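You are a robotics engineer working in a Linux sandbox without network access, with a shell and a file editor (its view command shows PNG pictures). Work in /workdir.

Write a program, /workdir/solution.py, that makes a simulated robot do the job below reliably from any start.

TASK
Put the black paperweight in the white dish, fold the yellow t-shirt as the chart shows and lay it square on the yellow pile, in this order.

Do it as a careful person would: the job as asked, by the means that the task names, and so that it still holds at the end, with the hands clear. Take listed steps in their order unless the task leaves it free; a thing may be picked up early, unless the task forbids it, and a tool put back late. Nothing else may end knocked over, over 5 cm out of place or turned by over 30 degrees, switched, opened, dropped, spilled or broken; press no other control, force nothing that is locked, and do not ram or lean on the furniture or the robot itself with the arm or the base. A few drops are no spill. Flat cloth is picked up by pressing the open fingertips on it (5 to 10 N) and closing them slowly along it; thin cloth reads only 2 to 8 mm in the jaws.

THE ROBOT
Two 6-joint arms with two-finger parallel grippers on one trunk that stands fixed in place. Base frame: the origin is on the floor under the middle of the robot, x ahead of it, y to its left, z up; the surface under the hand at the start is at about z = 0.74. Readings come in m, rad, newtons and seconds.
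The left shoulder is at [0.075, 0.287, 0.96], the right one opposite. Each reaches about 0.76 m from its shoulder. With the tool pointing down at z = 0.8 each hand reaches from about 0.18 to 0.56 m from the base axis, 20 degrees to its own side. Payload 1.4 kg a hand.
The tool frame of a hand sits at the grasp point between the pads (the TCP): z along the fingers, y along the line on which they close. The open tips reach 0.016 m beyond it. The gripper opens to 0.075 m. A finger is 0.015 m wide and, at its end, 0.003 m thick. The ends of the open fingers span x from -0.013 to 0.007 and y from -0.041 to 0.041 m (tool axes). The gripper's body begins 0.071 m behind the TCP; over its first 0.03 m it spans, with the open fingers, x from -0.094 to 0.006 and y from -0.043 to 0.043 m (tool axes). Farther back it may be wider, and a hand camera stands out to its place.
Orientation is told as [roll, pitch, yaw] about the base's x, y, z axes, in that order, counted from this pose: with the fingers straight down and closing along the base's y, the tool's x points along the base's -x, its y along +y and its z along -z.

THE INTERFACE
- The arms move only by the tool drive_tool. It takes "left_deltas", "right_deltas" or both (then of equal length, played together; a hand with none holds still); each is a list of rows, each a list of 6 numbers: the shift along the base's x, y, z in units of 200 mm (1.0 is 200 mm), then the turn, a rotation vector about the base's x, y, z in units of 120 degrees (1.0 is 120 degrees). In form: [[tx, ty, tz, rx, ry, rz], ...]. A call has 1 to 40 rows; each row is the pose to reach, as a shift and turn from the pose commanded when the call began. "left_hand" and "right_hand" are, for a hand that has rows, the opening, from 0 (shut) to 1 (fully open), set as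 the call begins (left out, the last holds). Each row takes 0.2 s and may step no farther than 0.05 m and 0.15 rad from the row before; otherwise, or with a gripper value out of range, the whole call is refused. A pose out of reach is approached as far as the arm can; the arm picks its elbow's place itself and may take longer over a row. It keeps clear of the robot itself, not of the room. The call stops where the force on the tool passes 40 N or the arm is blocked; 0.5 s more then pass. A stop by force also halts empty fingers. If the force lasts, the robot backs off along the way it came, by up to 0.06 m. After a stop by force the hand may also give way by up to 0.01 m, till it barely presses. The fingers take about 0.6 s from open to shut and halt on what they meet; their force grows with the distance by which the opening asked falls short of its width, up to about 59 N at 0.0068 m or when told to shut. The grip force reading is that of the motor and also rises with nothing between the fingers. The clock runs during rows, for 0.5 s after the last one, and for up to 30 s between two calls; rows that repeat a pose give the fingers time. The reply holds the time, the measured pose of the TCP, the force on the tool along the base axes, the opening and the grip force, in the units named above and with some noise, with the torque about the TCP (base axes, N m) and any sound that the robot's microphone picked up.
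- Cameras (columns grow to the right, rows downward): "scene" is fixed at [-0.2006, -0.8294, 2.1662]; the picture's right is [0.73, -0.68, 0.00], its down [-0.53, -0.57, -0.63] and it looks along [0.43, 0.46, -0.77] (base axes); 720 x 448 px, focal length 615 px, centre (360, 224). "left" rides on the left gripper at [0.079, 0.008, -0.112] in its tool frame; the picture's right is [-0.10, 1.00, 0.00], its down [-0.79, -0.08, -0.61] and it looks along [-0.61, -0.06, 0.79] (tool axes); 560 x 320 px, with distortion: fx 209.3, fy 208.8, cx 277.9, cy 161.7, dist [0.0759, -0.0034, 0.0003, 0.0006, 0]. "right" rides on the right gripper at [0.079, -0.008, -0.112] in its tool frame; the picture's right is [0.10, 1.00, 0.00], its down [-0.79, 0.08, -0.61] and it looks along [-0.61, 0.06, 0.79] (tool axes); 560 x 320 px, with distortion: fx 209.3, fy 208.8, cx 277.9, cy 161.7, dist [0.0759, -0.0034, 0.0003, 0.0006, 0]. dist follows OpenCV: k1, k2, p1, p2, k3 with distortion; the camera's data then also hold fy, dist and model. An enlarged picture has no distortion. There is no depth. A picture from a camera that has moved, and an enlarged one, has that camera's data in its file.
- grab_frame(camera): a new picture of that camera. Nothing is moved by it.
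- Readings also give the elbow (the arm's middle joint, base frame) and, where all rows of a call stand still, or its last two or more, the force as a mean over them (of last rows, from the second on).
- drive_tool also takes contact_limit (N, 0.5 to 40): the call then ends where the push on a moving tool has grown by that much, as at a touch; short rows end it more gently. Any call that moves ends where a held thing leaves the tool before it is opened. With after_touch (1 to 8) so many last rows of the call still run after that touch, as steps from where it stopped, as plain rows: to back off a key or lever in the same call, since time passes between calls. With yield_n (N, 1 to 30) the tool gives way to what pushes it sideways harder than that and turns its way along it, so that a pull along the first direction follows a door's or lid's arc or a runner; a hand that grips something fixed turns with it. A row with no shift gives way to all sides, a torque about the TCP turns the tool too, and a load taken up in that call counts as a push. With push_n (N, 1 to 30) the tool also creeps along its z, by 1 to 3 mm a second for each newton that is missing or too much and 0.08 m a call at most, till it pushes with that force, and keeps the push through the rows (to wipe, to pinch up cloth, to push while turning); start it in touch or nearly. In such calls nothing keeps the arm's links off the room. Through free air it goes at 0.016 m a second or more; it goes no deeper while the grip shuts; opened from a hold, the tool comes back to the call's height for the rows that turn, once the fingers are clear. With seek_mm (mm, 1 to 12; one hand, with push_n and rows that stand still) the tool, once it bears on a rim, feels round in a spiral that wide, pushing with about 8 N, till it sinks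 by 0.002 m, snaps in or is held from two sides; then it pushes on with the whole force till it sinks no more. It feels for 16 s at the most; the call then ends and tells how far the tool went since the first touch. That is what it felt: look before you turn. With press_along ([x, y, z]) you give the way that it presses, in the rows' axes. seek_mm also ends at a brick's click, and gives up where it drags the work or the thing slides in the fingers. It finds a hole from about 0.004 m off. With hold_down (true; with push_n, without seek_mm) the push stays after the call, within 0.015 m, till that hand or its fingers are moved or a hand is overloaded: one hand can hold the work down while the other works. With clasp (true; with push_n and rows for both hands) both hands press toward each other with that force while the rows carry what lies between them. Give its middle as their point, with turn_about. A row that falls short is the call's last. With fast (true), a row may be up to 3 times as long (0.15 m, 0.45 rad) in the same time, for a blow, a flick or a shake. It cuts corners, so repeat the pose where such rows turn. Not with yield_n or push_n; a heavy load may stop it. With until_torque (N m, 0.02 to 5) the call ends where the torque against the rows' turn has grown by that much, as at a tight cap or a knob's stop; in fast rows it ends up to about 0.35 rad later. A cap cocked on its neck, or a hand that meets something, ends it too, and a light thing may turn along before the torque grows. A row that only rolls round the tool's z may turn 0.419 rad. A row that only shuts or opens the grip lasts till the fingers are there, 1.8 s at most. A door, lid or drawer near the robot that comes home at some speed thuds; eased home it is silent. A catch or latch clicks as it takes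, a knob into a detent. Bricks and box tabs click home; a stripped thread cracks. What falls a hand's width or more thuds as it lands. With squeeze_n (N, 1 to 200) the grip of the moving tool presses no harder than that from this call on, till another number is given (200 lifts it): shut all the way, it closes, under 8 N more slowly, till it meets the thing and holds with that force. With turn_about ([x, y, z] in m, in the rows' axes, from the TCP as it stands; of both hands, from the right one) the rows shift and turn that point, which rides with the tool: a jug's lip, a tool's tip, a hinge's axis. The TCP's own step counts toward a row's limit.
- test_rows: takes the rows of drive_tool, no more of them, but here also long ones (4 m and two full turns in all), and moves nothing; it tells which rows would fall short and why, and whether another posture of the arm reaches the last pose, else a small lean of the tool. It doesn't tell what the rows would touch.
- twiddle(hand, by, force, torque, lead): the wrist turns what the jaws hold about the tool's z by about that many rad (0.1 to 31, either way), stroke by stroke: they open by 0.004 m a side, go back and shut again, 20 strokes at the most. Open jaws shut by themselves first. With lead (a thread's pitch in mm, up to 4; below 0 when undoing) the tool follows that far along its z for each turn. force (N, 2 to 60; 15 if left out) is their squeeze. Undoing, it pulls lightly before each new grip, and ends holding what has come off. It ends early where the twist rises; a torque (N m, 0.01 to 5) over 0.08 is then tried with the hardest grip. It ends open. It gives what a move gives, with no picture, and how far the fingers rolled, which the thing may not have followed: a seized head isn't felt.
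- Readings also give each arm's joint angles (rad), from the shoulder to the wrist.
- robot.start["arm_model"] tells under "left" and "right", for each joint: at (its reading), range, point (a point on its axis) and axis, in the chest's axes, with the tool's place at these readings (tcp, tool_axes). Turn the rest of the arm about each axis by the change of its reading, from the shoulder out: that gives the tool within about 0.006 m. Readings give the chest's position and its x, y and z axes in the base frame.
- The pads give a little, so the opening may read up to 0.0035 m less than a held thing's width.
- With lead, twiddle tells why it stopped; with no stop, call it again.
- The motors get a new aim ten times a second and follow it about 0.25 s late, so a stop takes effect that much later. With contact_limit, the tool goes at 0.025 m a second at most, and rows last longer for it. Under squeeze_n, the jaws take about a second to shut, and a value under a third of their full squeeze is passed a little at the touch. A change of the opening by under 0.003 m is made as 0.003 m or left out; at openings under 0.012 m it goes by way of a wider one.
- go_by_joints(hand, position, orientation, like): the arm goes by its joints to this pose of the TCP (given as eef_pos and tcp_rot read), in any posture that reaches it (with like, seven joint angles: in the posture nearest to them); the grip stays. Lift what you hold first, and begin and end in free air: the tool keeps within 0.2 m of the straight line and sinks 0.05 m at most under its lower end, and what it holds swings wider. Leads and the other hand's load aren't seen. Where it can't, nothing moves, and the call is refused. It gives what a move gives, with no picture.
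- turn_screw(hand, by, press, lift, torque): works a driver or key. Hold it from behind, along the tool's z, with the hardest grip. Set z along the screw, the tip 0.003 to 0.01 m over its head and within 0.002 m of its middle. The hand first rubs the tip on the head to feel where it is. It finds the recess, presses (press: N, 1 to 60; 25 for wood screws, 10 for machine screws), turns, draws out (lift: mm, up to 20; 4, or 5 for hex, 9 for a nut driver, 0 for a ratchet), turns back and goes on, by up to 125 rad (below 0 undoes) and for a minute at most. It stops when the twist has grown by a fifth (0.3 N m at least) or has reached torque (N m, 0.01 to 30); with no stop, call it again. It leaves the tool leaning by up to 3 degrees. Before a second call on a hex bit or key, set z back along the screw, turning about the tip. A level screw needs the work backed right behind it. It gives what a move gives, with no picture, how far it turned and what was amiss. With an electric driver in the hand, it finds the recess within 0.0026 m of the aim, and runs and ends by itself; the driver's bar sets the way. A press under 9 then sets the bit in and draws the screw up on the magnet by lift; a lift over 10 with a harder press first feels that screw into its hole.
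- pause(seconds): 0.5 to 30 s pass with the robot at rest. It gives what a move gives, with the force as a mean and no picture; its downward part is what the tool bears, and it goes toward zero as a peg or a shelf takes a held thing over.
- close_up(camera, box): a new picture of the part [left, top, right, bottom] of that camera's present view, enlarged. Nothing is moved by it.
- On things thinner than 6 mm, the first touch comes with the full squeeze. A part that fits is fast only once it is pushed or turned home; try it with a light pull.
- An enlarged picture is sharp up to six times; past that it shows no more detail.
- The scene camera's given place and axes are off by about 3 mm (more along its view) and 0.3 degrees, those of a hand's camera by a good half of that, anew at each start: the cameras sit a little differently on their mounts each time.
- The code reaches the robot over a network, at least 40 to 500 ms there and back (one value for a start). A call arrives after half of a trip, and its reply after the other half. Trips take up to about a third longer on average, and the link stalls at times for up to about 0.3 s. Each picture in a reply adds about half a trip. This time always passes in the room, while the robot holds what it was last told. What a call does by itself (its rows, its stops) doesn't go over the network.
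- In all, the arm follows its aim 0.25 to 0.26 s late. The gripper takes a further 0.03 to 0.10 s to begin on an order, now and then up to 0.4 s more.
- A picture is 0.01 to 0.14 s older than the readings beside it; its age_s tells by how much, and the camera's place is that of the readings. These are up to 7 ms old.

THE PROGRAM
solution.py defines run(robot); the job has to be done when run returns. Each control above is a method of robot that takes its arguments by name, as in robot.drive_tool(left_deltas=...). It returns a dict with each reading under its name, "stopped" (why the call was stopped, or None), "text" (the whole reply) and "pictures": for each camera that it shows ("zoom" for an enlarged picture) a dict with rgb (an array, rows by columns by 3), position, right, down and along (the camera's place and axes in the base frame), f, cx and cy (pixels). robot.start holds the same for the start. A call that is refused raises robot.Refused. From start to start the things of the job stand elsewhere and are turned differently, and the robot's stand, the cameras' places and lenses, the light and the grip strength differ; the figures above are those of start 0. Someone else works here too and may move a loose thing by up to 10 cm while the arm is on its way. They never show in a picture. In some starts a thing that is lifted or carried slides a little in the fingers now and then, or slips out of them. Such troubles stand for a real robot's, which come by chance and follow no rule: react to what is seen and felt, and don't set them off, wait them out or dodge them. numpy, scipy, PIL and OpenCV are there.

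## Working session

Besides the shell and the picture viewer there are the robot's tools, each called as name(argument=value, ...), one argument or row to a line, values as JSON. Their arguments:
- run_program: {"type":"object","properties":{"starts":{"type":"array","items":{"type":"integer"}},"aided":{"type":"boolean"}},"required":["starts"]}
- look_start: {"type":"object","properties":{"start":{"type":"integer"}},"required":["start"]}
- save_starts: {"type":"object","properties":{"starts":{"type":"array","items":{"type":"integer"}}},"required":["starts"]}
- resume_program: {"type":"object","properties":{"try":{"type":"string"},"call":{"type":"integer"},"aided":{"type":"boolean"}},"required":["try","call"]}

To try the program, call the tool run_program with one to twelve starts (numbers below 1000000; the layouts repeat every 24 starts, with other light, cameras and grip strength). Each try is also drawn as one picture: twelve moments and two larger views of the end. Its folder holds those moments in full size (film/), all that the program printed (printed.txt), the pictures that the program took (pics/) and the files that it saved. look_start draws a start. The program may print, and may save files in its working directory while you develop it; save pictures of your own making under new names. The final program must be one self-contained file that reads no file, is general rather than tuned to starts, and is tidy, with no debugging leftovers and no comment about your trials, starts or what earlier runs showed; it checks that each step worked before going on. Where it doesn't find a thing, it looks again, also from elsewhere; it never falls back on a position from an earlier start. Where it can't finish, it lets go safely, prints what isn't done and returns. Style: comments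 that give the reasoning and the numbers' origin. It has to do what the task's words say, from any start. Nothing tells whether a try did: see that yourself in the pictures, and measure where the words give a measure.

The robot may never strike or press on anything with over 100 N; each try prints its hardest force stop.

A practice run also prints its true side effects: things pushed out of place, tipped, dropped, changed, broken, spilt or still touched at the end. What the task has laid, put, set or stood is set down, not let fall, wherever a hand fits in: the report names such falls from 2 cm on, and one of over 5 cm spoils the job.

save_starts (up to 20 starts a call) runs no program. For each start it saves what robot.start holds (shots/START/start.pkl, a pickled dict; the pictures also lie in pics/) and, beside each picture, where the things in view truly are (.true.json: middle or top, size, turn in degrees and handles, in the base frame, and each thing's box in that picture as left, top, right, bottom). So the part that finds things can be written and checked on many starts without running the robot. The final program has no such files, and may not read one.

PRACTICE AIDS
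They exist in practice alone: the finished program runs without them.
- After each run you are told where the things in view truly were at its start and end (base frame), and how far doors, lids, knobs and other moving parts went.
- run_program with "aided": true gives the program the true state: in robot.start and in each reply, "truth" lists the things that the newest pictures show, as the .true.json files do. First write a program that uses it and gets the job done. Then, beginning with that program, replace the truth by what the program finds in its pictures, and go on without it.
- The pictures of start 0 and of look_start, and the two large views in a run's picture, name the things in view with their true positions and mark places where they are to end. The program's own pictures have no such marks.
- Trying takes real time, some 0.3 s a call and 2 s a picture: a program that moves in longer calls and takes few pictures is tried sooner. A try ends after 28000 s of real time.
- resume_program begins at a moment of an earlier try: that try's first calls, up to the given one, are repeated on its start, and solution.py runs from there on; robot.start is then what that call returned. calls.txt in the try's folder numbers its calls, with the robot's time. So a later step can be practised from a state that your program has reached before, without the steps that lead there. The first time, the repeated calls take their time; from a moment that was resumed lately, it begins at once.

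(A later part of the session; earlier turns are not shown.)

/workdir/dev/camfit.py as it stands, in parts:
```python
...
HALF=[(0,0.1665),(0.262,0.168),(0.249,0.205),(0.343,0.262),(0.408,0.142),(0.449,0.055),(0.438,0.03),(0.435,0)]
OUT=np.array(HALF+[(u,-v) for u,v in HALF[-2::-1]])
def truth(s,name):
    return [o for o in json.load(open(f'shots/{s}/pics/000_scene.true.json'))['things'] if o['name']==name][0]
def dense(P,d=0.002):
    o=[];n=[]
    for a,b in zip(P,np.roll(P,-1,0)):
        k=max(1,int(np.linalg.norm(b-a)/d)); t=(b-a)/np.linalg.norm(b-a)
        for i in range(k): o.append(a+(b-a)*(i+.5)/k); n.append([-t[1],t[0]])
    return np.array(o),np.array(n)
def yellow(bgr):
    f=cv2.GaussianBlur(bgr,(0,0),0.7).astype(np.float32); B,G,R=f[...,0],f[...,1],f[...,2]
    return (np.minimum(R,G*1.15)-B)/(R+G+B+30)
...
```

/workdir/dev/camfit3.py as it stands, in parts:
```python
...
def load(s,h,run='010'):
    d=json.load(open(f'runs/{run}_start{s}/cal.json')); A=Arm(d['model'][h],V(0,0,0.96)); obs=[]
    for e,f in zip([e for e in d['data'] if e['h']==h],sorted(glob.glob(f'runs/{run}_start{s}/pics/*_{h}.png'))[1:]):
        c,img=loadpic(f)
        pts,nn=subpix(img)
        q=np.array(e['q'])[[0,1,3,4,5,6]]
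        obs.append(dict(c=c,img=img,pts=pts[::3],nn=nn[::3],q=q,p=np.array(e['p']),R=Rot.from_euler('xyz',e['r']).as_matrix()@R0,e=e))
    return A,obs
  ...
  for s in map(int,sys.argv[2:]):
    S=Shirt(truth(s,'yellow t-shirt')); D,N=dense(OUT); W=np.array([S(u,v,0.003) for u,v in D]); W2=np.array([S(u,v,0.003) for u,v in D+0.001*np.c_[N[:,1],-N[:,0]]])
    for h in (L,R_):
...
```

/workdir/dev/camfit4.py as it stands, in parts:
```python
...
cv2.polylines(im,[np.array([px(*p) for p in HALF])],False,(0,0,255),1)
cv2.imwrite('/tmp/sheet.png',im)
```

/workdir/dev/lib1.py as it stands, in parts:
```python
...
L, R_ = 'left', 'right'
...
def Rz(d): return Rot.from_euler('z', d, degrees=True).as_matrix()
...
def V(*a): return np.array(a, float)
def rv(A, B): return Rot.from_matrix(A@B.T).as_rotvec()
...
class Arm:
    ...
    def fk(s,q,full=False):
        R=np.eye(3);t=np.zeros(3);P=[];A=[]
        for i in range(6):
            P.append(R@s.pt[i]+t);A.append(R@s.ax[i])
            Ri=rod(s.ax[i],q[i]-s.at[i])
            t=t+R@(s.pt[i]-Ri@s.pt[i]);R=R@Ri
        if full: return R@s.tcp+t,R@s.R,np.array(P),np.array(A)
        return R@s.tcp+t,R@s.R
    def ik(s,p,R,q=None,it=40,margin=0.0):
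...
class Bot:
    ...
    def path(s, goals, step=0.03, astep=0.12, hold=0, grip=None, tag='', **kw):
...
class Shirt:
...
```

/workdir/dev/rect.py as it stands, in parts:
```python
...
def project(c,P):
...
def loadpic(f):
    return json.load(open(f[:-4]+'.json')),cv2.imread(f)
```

```bash
cd /workdir; cat > dev/fitcal3.py <<'E'
import json,glob,numpy as np,sys
sys.path.insert(0,'dev')
from lib1 import *
K=[0,1,3,4,5,6]; rows=[]
FR=V(0.0035,0.020,0.012,0.010,0.011,0.011)
for s in (5,4,27,24,2,3):
    d=json.load(open(f'runs/010_start{s}/cal.json'))
    for h in (L,R_):
        A=Arm(d['model'][h],V(0,0,0.96)); E=[e for e in d['data'] if e['h']==h]
        for a,e in zip(E,E[1:]):
            if e['far'] or a['far']: continue
            q=np.array(e['q'])[K]; qc,_=A.ik(np.array(e['cp']),np.array(e['cR']),q)
            w=rv(np.array(a['cR']),np.array(e['cR']))
            qb,_=A.ik(np.array(e['cp'])+0.25*(np.array(a['cp'])-e['cp']),Rot.from_rotvec(w*0.25).as_matrix()@np.array(e['cR']),qc)
            if np.abs(qc-qb)[1:4].min()<0.03: continue
            p,R,P,Ax=A.fk(q,True); qe=qc-FR*np.sign(qc-qb)
            rows.append(np.r_[qc[2]*100,qc[3]*100,np.linalg.norm((p-P[0])[:2])*100,e['cp'][0]*100,(q-qe)[1:4]*1e3,np.sign(qc-qb)[1:4],(p-A.fk(qe)[0])*1e3])
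r=np.array(rows); r=r[np.argsort(r[:,0])]
print(r.round().astype(int)[::2])
E
python3 dev/fitcal3.py
```

```text
[[ 55 130  53  37 -26  55 -28   1  -1   1  -2  -1  -1]
 [ 56 128  51  47   1  12  -3   1  -1   1   0   2  -3]
 [ 56 120  55  38  -5   4  -5   1  -1   1  -1   2   2]
 [ 58 113  56  53 -17  25 -13   1  -1   1  -2   2   2]
 [ 59  87  60  54 -17  18 -17   1  -1   1   4  -3   6]
 [ 62 116  53  52  -4   1   5   1  -1   1   0   3   2]
 [ 63  68  63  34  -1  13 -13   1  -1   1   1   0  -3]
 [ 64 109  55  53 -26  36 -27   1  -1   1   1   0   4]
 [ 64  73  61  25 -11  14  -3   1  -1  -1  -4   0   2]
 [ 66 131  51  28  -4  11 -11   1  -1   1  -1   1   0]
 [ 69 117  54  31  -7  10  -6   1  -1   1  -1   0   1]
 [ 69  60  62  26 -49  92 -48   1  -1  -1   0  -5   1]
 [ 70  60  62  26 -20  30  -8   1  -1  -1  -1  -2   2]
 [ 70 109  51  51  14  21   8  -1   1  -1  -7  -6 -12]
 [ 71 101  56  53   6 -11   1   1  -1   1   2   1   0]
 [ 72 120  51  46 -10  14  -9   1  -1   1   0  -1   1]
 [ 73  59  63  46  -3  20  -6   1  -1  -1   2  -5  -5]
 [ 80 130  48  53   4 -14  -3   1  -1   1   3   4   2]
 [103 136  41  46   4  -6   7   1  -1   1   0   3   0]
 [107 134  40  46   3  -4  12   1  -1   1  -2   1   0]
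 [107 108  47  47  13  -1   0  -1   1  -1  -2   1  -6]
 [109 108  46  46  -6  11  -2   1  -1   1  -1   2   0]
 [113 124  39  27   0  -4   1   1  -1   1   0  -1   1]
 [120 121  39  33   0  -7   4   1  -1   1   0  -2   1]
 [148 136  30  36  -8  37  -4  -1   1   1  -8   6  -4]
 [163 102  32  25  -8   8   1   1  -1   1  -3   0   1]
 [167 100  31  26  -4  10  -7   1  -1   1  -2   0  -1]
 [184 127  24  29  -7  -1   5  -1   1   1   0   2   2]
 [197 125  21  26  -8  -8  11  -1   1   1   1   4   4]
 [243  34  25  31  -3   2   2  -1   1  -1  -1   0   0]
 [260  33  20  26   0   0  -1  -1   1  -1   0   0   0]
 [265  34  19  25  -8   1   5  -1   1  -1   0   1   1]]
```

```bash
cd /workdir; python3 - <<'E'
import json,glob
seen=set()
for f in glob.glob('runs/009*/cal.json'):
    for e in json.load(open(f))['data']:
        if e['text']:
            for l in e['text'].split('\n'):
                if not l.startswith(('left_','right_','time','chest','left mean','right mean')) and l[:25] not in seen: seen.add(l[:25]); print(l[:400])
E
grep -h '!!' runs/00*/printed.txt | cut -c1-330 | sort | uniq | awk '{k=substr($0,1,40); if(!(k in s)){s[k]=1; print}}' | head -20; python3 - <<'E'
import pickle
st=pickle.load(open('/workdir/shots/5/start.pkl','rb')); print(list(st)); print({k:(v if k!='rgb' else v.shape) for k,v in st['pictures']['left'].items()})
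for s in (0,1,2,3,4,24,25): 
    st=pickle.load(open(f'/workdir/shots/{s}/start.pkl','rb')); print(st['chest position'],st['chest axes'][0],st['pictures']['left']['f'],st['pictures']['right']['f'],st['pictures']['left']['dist'][:2], st['arm_model']['left']['point'][0])
E
```

```text
left hand out of reach, approached as far as the arm can: row 6 (row 6: joint 4 at its end (1 is at the shoulder); short by 0.004 m and 0.017 rad)
left joints allow a turn about the tool's z of: [0.0, 0.0]
right joints allow a turn about the tool's z of: [2.094, -2.094]
stops so far: 1, the hardest at 40 N
stopped in row 4 (right hand): the force on the tool passed its limit at 40 N (the readings are from after the stop); the commanded pose is now the measured one
stopped in row 3 (right hand): the force on the tool passed its limit at 40 N (the readings are from after the stop); the commanded pose is now the measured one
      !! left hand out of reach, approached as far as the arm can: row 1 (row 1: the arm would meet the other arm; short by 0.008 m and 0.017 rad)
      !! right hand out of reach, approached as far as the arm can: row 1 (row 1: the arm would meet the other arm; short by 0.011 m and 0.0 rad)
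['stopped', 'text', 'time', 'left_eef_pos', 'left_tcp_rot', 'left_wrist_force', 'left_wrist_torque', 'left_opening', 'left_grip_force', 'left_joint angles', 'left_elbow', 'right_eef_pos', 'right_tcp_rot', 'right_wrist_force', 'right_wrist_torque', 'right_opening', 'right_grip_force', 'right_joint angles', 'right_elbow', 'chest position', 'chest axes', 'pictures', 'arm_model']
{'position': array([0.2344, 0.1154, 1.0672]), 'right': array([1.126e-01, 9.937e-01, 6.000e-04]), 'down': array([ 0.7937, -0.0903,  0.6016]), 'along': array([ 0.5977, -0.0672, -0.7989]), 'f': 209.3, 'cx': 277.9, 'cy': 161.7, 'fy': 208.8, 'dist': array([ 0.0759, -0.0034,  0.0003,  0.0006,  0.    ]), 'model': 'radial', 'age_s': 0.046, 'rgb': (320, 560, 3)}
[0.0001, 0.0002, 0.96] [1.0, -0.0004, 0.0] 209.3 209.3 [ 0.0759 -0.0034] [0.06, 0.3, -0.0409]
[-0.0, 0.0001, 0.9599] [1.0, -0.0004, 0.0] 209.3 209.3 [ 0.0759 -0.0034] [0.06, 0.3, -0.0409]
[-0.0, 0.0, 0.9599] [1.0, -0.0004, 0.0] 209.3 209.3 [ 0.0759 -0.0034] [0.06, 0.3, -0.0409]
[-0.0, 0.0, 0.96] [1.0, -0.0004, 0.0] 209.3 209.3 [ 0.0759 -0.0034] [0.06, 0.3, -0.0409]
[0.0001, -0.0003, 0.9601] [1.0, -0.0004, 0.0] 209.3 209.3 [ 0.0759 -0.0034] [0.06, 0.3, -0.0409]
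[0.0, 0.0, 0.9599] [1.0, -0.0004, 0.0] 209.3 209.3 [ 0.0759 -0.0034] [0.06, 0.3, -0.0409]
[0.0, -0.0, 0.96] [1.0, -0.0004, 0.0] 209.3 209.3 [ 0.0759 -0.0034] [0.06, 0.3, -0.0409]
```

```bash
cd /workdir; cat > dev/tmpl.py <<'E'
from camfit3 import *
def backproj(c,uv,z):
    d=(uv[:,:1]-c['cx'])/c['f']*np.array(c['right'])+(uv[:,1:]-c['cy'])/c['f']*np.array(c['down'])+np.array(c['along'])
    p=np.array(c['position']); return p+d*((z-p[2])/d[:,2:])
import camfit3
allp=[]
for s in (5,4,27,24,2,3):
    S=Shirt(truth(s,'yellow t-shirt')); c,img=loadpic(f'runs/010_start{s}/pics/002_scene.png')
    Y=yellow(img); Y=cv2.resize(Y,None,fx=4,fy=4,interpolation=cv2.INTER_CUBIC)
    uv=project(c,S(0.2,0)[None])[0]; yv=np.median(Y[int(uv[1]*4)-40:int(uv[1]*4)+40,int(uv[0]*4)-40:int(uv[0]*4)+40])
    cs,_=cv2.findContours((Y>yv*0.55).astype(np.uint8),cv2.RETR_LIST,cv2.CHAIN_APPROX_NONE)
    pts=(np.vstack([k[:,0] for k in cs if len(k)>300])+0.5)/4
    P=backproj(c,pts,0.743); Q=np.c_[(P-S.o)@S.u,(P-S.o)@S.v]
    D,N=dense(OUT,0.0005); T=cKDTree(D); x=np.zeros(3)
    def tr(x): return Q@Rz(np.degrees(x[2]))[:2,:2].T+x[:2]
    for thr in (0.02,0.01,0.005,0.003):
        d,i=T.query(tr(x)); k=(d<thr)&((D[i,0]<0.34)|(thr>0.006))
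        x=least_squares(lambda x:((tr(x)[k]-D[i[k]])*N[i[k]]).sum(1)*1e3,x,loss='soft_l1').x
    d,i=T.query(tr(x)); allp.append(tr(x)[d<0.008]); print(s,yv,(x*1e3).round(1),(d<0.008).sum())
P=np.vstack(allp)
K=3000; im=np.full((int(0.28*K),int(0.48*K),3),255,np.uint8)
px=lambda u,v:(int((u+0.01)*K),int((0.275-v)*K))
for g in np.arange(0,0.47,0.02): cv2.line(im,px(g,0),px(g,0.275),(220,220,220)); cv2.line(im,px(0,g),px(0.47,g),(220,220,220)); cv2.putText(im,'%d'%round(g*100),px(g,0),0,0.4,(0,0,0)); cv2.putText(im,'%d'%round(g*100),px(-0.008,g),0,0.4,(0,0,0))
for u,v in P: cv2.circle(im,px(u,abs(v)),0,(255,0,0) if v>0 else (0,150,0),-1)
cv2.polylines(im,[np.array([px(*p) for p in HALF])],False,(0,0,255),1)
cv2.imwrite('/tmp/sheet.png',im[:,660:])
for v in (0,0.015,0.03,0.04,0.05,0.055,0.06,0.07,0.09,0.11,0.13,0.15,0.17,0.19,0.21,0.23,0.25,0.256): 
    k=(abs(abs(P[:,1])-v)<0.0015)&(P[:,0]>0.34); print(v,np.median(P[k,0]).round(4),end='; ')
E
python3 dev/tmpl.py
```

```text
5 0.07009795 [ -7.9 -11.1  81.8] 912
4 0.2475416 [-15.8 -19.2  22.4] 1837
27 0.29359365 [10.7 17.9 -6.1] 1085
24 0.023424305 [-13.8  -0.3  36.3] 476
2 0.038330704 [ 3.1 -6.5 57.1] 2478
3 0.23793039 [ 11.    8.4 -10.3] 1573
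0 0.4365; 0.015 0.435; 0.03 0.4374; 0.04 0.4415; 0.05 0.444; 0.055 0.4449; 0.06 0.4421; 0.07 0.4446; 0.09 0.4276; 0.11 0.4214; 0.13 0.4151; 0.15 0.404; 0.17 0.3948; 0.19 0.3852; 0.21 0.3714; 0.23 0.3636; 0.25 0.3477; 0.256 0.3491; 
```

View /tmp/sheet.png

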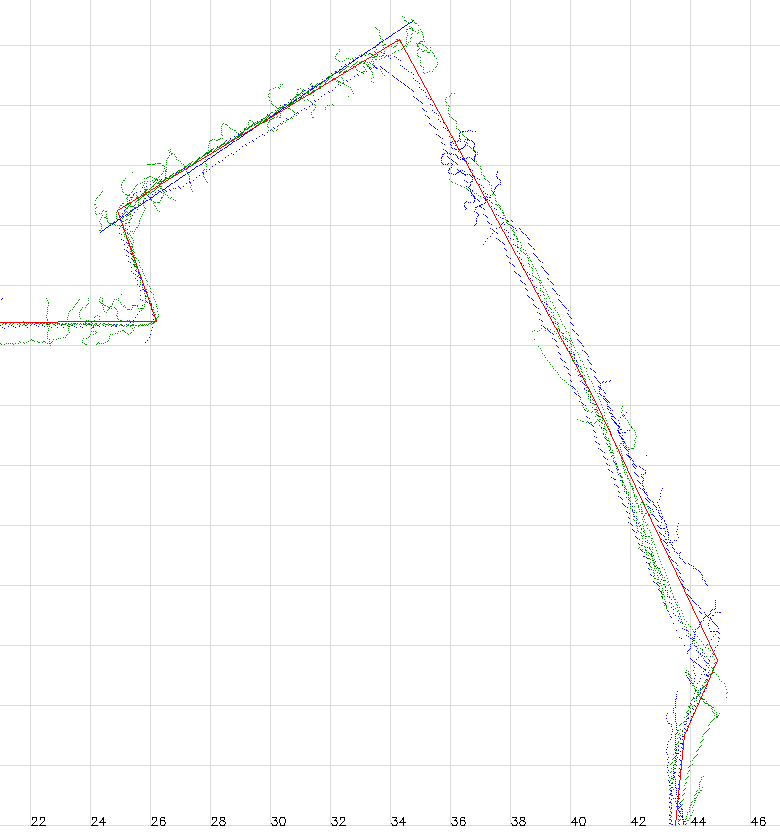

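```bash
cd /workdir; python3 - <<'E'
import cv2,numpy as np,json
ims=[cv2.resize(cv2.imread(f'runs/010_start{s}/pics/002_scene.png'),None,fx=0.75,fy=0.75,interpolation=cv2.INTER_AREA) for s in (5,4,27,24,2,3)]
cv2.imwrite('/tmp/sheet.png',np.vstack([np.hstack(ims[:3]),np.hstack(ims[3:])]))
for s in range(12):
    T={}
    for c in ('scene','left','right'):
        for o in json.load(open(f'shots/{s}/pics/000_{c}.true.json'))['things']:
            if o['name']=='folded yellow t-shirt' and o['centre'][2]<0.76: continue
            T[o['name']]=o
    c=np.array(T['yellow t-shirt']['own_corners']); o=(c[0]+c[1])/2
    P=T.get('folded yellow t-shirt',{}).get('centre'); D=T.get('tee dish',{}).get('top')
    print(s,o[:2].round(3),P,D,'rL pile %.3f'%np.hypot(P[0]+0.085-0.06,P[1]+0.06-0.3) if P else '')
E
```

```text
0 [0.267 0.124] [0.411, -0.255, 0.771] [0.63, -0.291, 0.744] rL pile 0.660
1 [0.195 0.139] [0.318, -0.255, 0.771] [0.535, -0.192, 0.744] rL pile 0.602
2 [0.179 0.162] [0.314, -0.274, 0.771] [0.536, -0.19, 0.744] rL pile 0.616
3 [0.21  0.176] [0.36, -0.282, 0.771] [0.623, -0.18, 0.744] rL pile 0.649
4 [0.216 0.086] [0.353, -0.298, 0.771] [0.564, -0.333, 0.744] rL pile 0.658
5 [0.28  0.146] [0.407, -0.259, 0.771] [0.652, -0.187, 0.744] rL pile 0.660
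6 [0.22  0.147] [0.357, -0.269, 0.771] [0.595, -0.228, 0.744] rL pile 0.636
7 [0.174 0.023] [0.319, -0.296, 0.771] [0.532, -0.391, 0.744] rL pile 0.637
8 [0.266 0.128] [0.415, -0.287, 0.771] [0.638, -0.271, 0.744] rL pile 0.687
9 [0.245 0.139] [0.355, -0.321, 0.771] [0.555, -0.308, 0.744] rL pile 0.678
10 [0.214 0.078] [0.372, -0.295, 0.771] [0.611, -0.333, 0.744] rL pile 0.666
11 [0.195 0.139] [0.316, -0.298, 0.771] [0.537, -0.248, 0.744] rL pile 0.637
```

View /tmp/sheet.png

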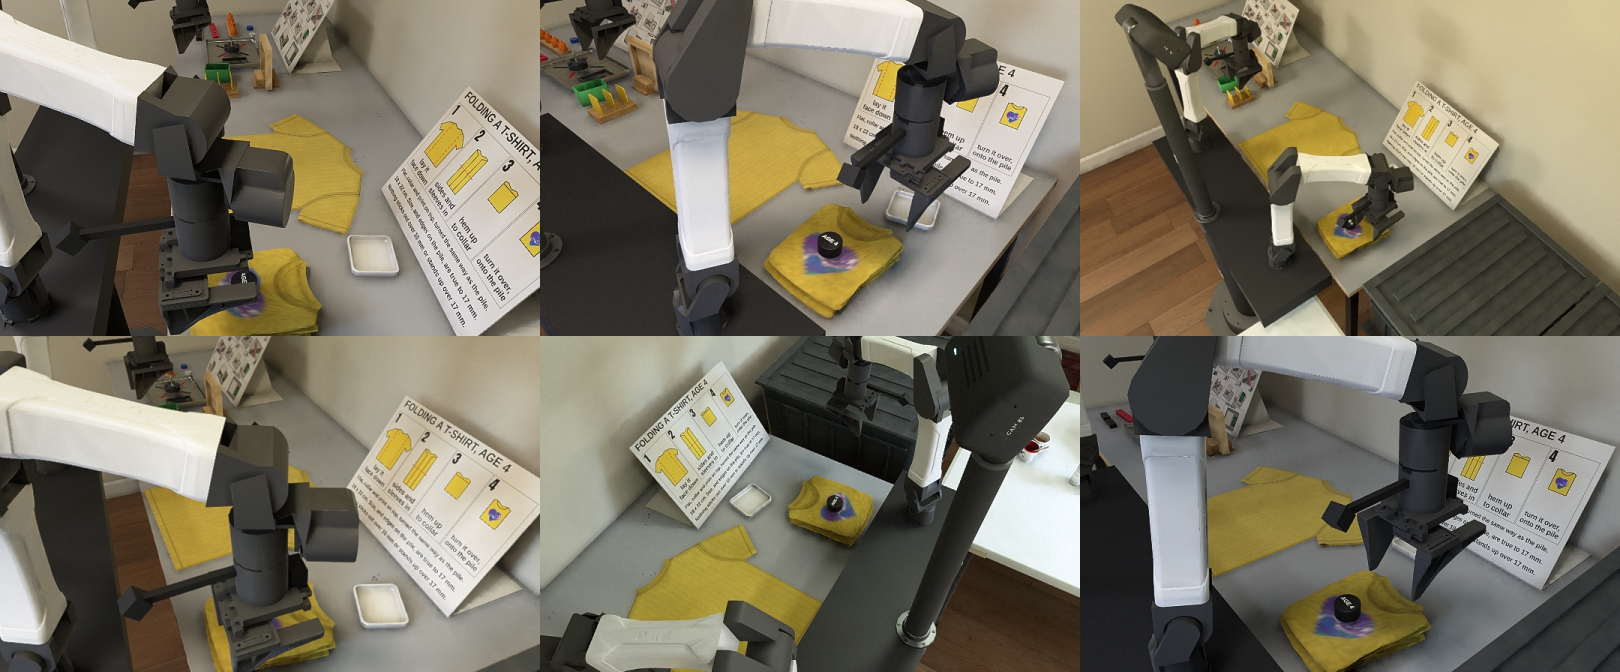

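```bash
cd /workdir; cat > dev/cols.py <<'E'
from camfit import *
ims=[]
for s in list(range(12))+list(range(24,36)):
    o=[]
    for h in (L,R_):
        c,img=loadpic(f'shots/{s}/pics/000_{h}.png'); Y=yellow(img); f=img.astype(float)
        m=Y>0.2; g=(Y<0.1)&(img.min(2)>90)&(img.max(2)<200); g[200:]=0
        o.append(f"{np.median(f[m],0)[::-1].astype(int) if m.any() else ''} {np.percentile(Y[m],[10,50]).round(2) if m.any() else ''} tab {np.median(f[g],0)[::-1].astype(int)} {np.median(Y[g]):.2f}")
        if s<6 or s in (26,28,31): ims.append(cv2.resize(img,None,fx=0.5,fy=0.5,interpolation=cv2.INTER_AREA))
    print(s,' | '.join(o))
cv2.imwrite('/tmp/sheet.png',np.vstack([np.hstack(ims[i:i+6]) for i in range(0,18,6)]))
E
python3 dev/cols.py
```

```text
0 [186 161  61] [0.25 0.28] tab [144 141 128] 0.04 | [166 144  56] [0.25 0.28] tab [142 140 128] 0.03
1 [166 139  50] [0.27 0.28] tab [133 129 120] 0.03 | [178 152  58] [0.26 0.28] tab [164 159 148] 0.03
2 [146 125  41] [0.28 0.3 ] tab [116 117 102] 0.04 | [166 142  50] [0.25 0.29] tab [143 145 133] 0.03
3 [146 128  51] [0.24 0.26] tab [111 115 116] -0.01 | [85 77 29] [0.23 0.25] tab [103 107 105] -0.01
4 [174 151  55] [0.25 0.29] tab [140 139 126] 0.03 | [204 178  74] [0.25 0.27] tab [161 159 155] 0.02
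5 [207 173  64] [0.25 0.28] tab [169 162 145] 0.05 | [215 179  73] [0.25 0.27] tab [173 163 148] 0.05
6 [139 114  38] [0.27 0.29] tab [119 115 102] 0.05 | [154 129  47] [0.26 0.28] tab [139 137 130] 0.02
7 [147 124  43] [0.27 0.29] tab [127 124 111] 0.04 | [156 130  46] [0.27 0.29] tab [161 160 152] 0.02
8 [153 140  56] [0.23 0.26] tab [125 133 130] -0.01 | [158 139  57] [0.24 0.26] tab [123 126 121] 0.01
9 [148 126  40] [0.28 0.31] tab [119 118 101] 0.05 | [187 157  55] [0.27 0.29] tab [137 131 112] 0.06
10 [148 122  44] [0.26 0.28] tab [124 118 107] 0.04 | [176 147  55] [0.26 0.28] tab [152 146 140] 0.02
11 [167 140  45] [0.28 0.3 ] tab [137 133 114] 0.06 | [151 129  44] [0.27 0.3 ] tab [145 144 131] 0.03
24 [185 153  55] [0.26 0.29] tab [148 139 123] 0.06 | [182 155  58] [0.26 0.28] tab [153 147 131] 0.05
25 [174 139  45] [0.28 0.3 ] tab [135 125 106] 0.07 | [195 165  61] [0.27 0.29] tab [161 155 142] 0.04
26 [224 190  70] [0.27 0.29] tab [167 163 147] 0.04 | [182 151  56] [0.27 0.28] tab [155 148 130] 0.05
27 [173 140  45] [0.28 0.3 ] tab [142 133 111] 0.07 | [211 173  63] [0.24 0.27] tab [168 160 138] 0.07
28 [174 137  45] [0.27 0.29] tab [143 130 110] 0.08 | [204 169  63] [0.26 0.28] tab [160 150 136] 0.06
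29 [168 142  57] [0.25 0.27] tab [141 137 131] 0.02 | [157 136  55] [0.24 0.27] tab [135 134 127] 0.02
30 [144 126  45] [0.26 0.29] tab [121 124 115] 0.02 | [184 159  64] [0.24 0.26] tab [145 146 138] 0.03
31 [171 146  54] [0.27 0.29] tab [144 141 129] 0.04 | [185 156  61] [0.25 0.27] tab [169 167 162] 0.01
32 [147 121  41] [0.26 0.29] tab [119 114 100] 0.05 | [177 155  59] [0.26 0.28] tab [151 150 135] 0.03
33 [168 142  52] [0.26 0.28] tab [128 123 113] 0.03 | [196 171  69] [0.25 0.27] tab [148 146 138] 0.02
34 [157 141  52] [0.24 0.28] tab [135 141 132] 0.00 | [173 149  56] [0.26 0.29] tab [160 159 147] 0.03
35 [133 115  42] [0.26 0.28] tab [112 113 107] 0.01 | [175 153  60] [0.25 0.28] tab [151 153 144] 0.01
```

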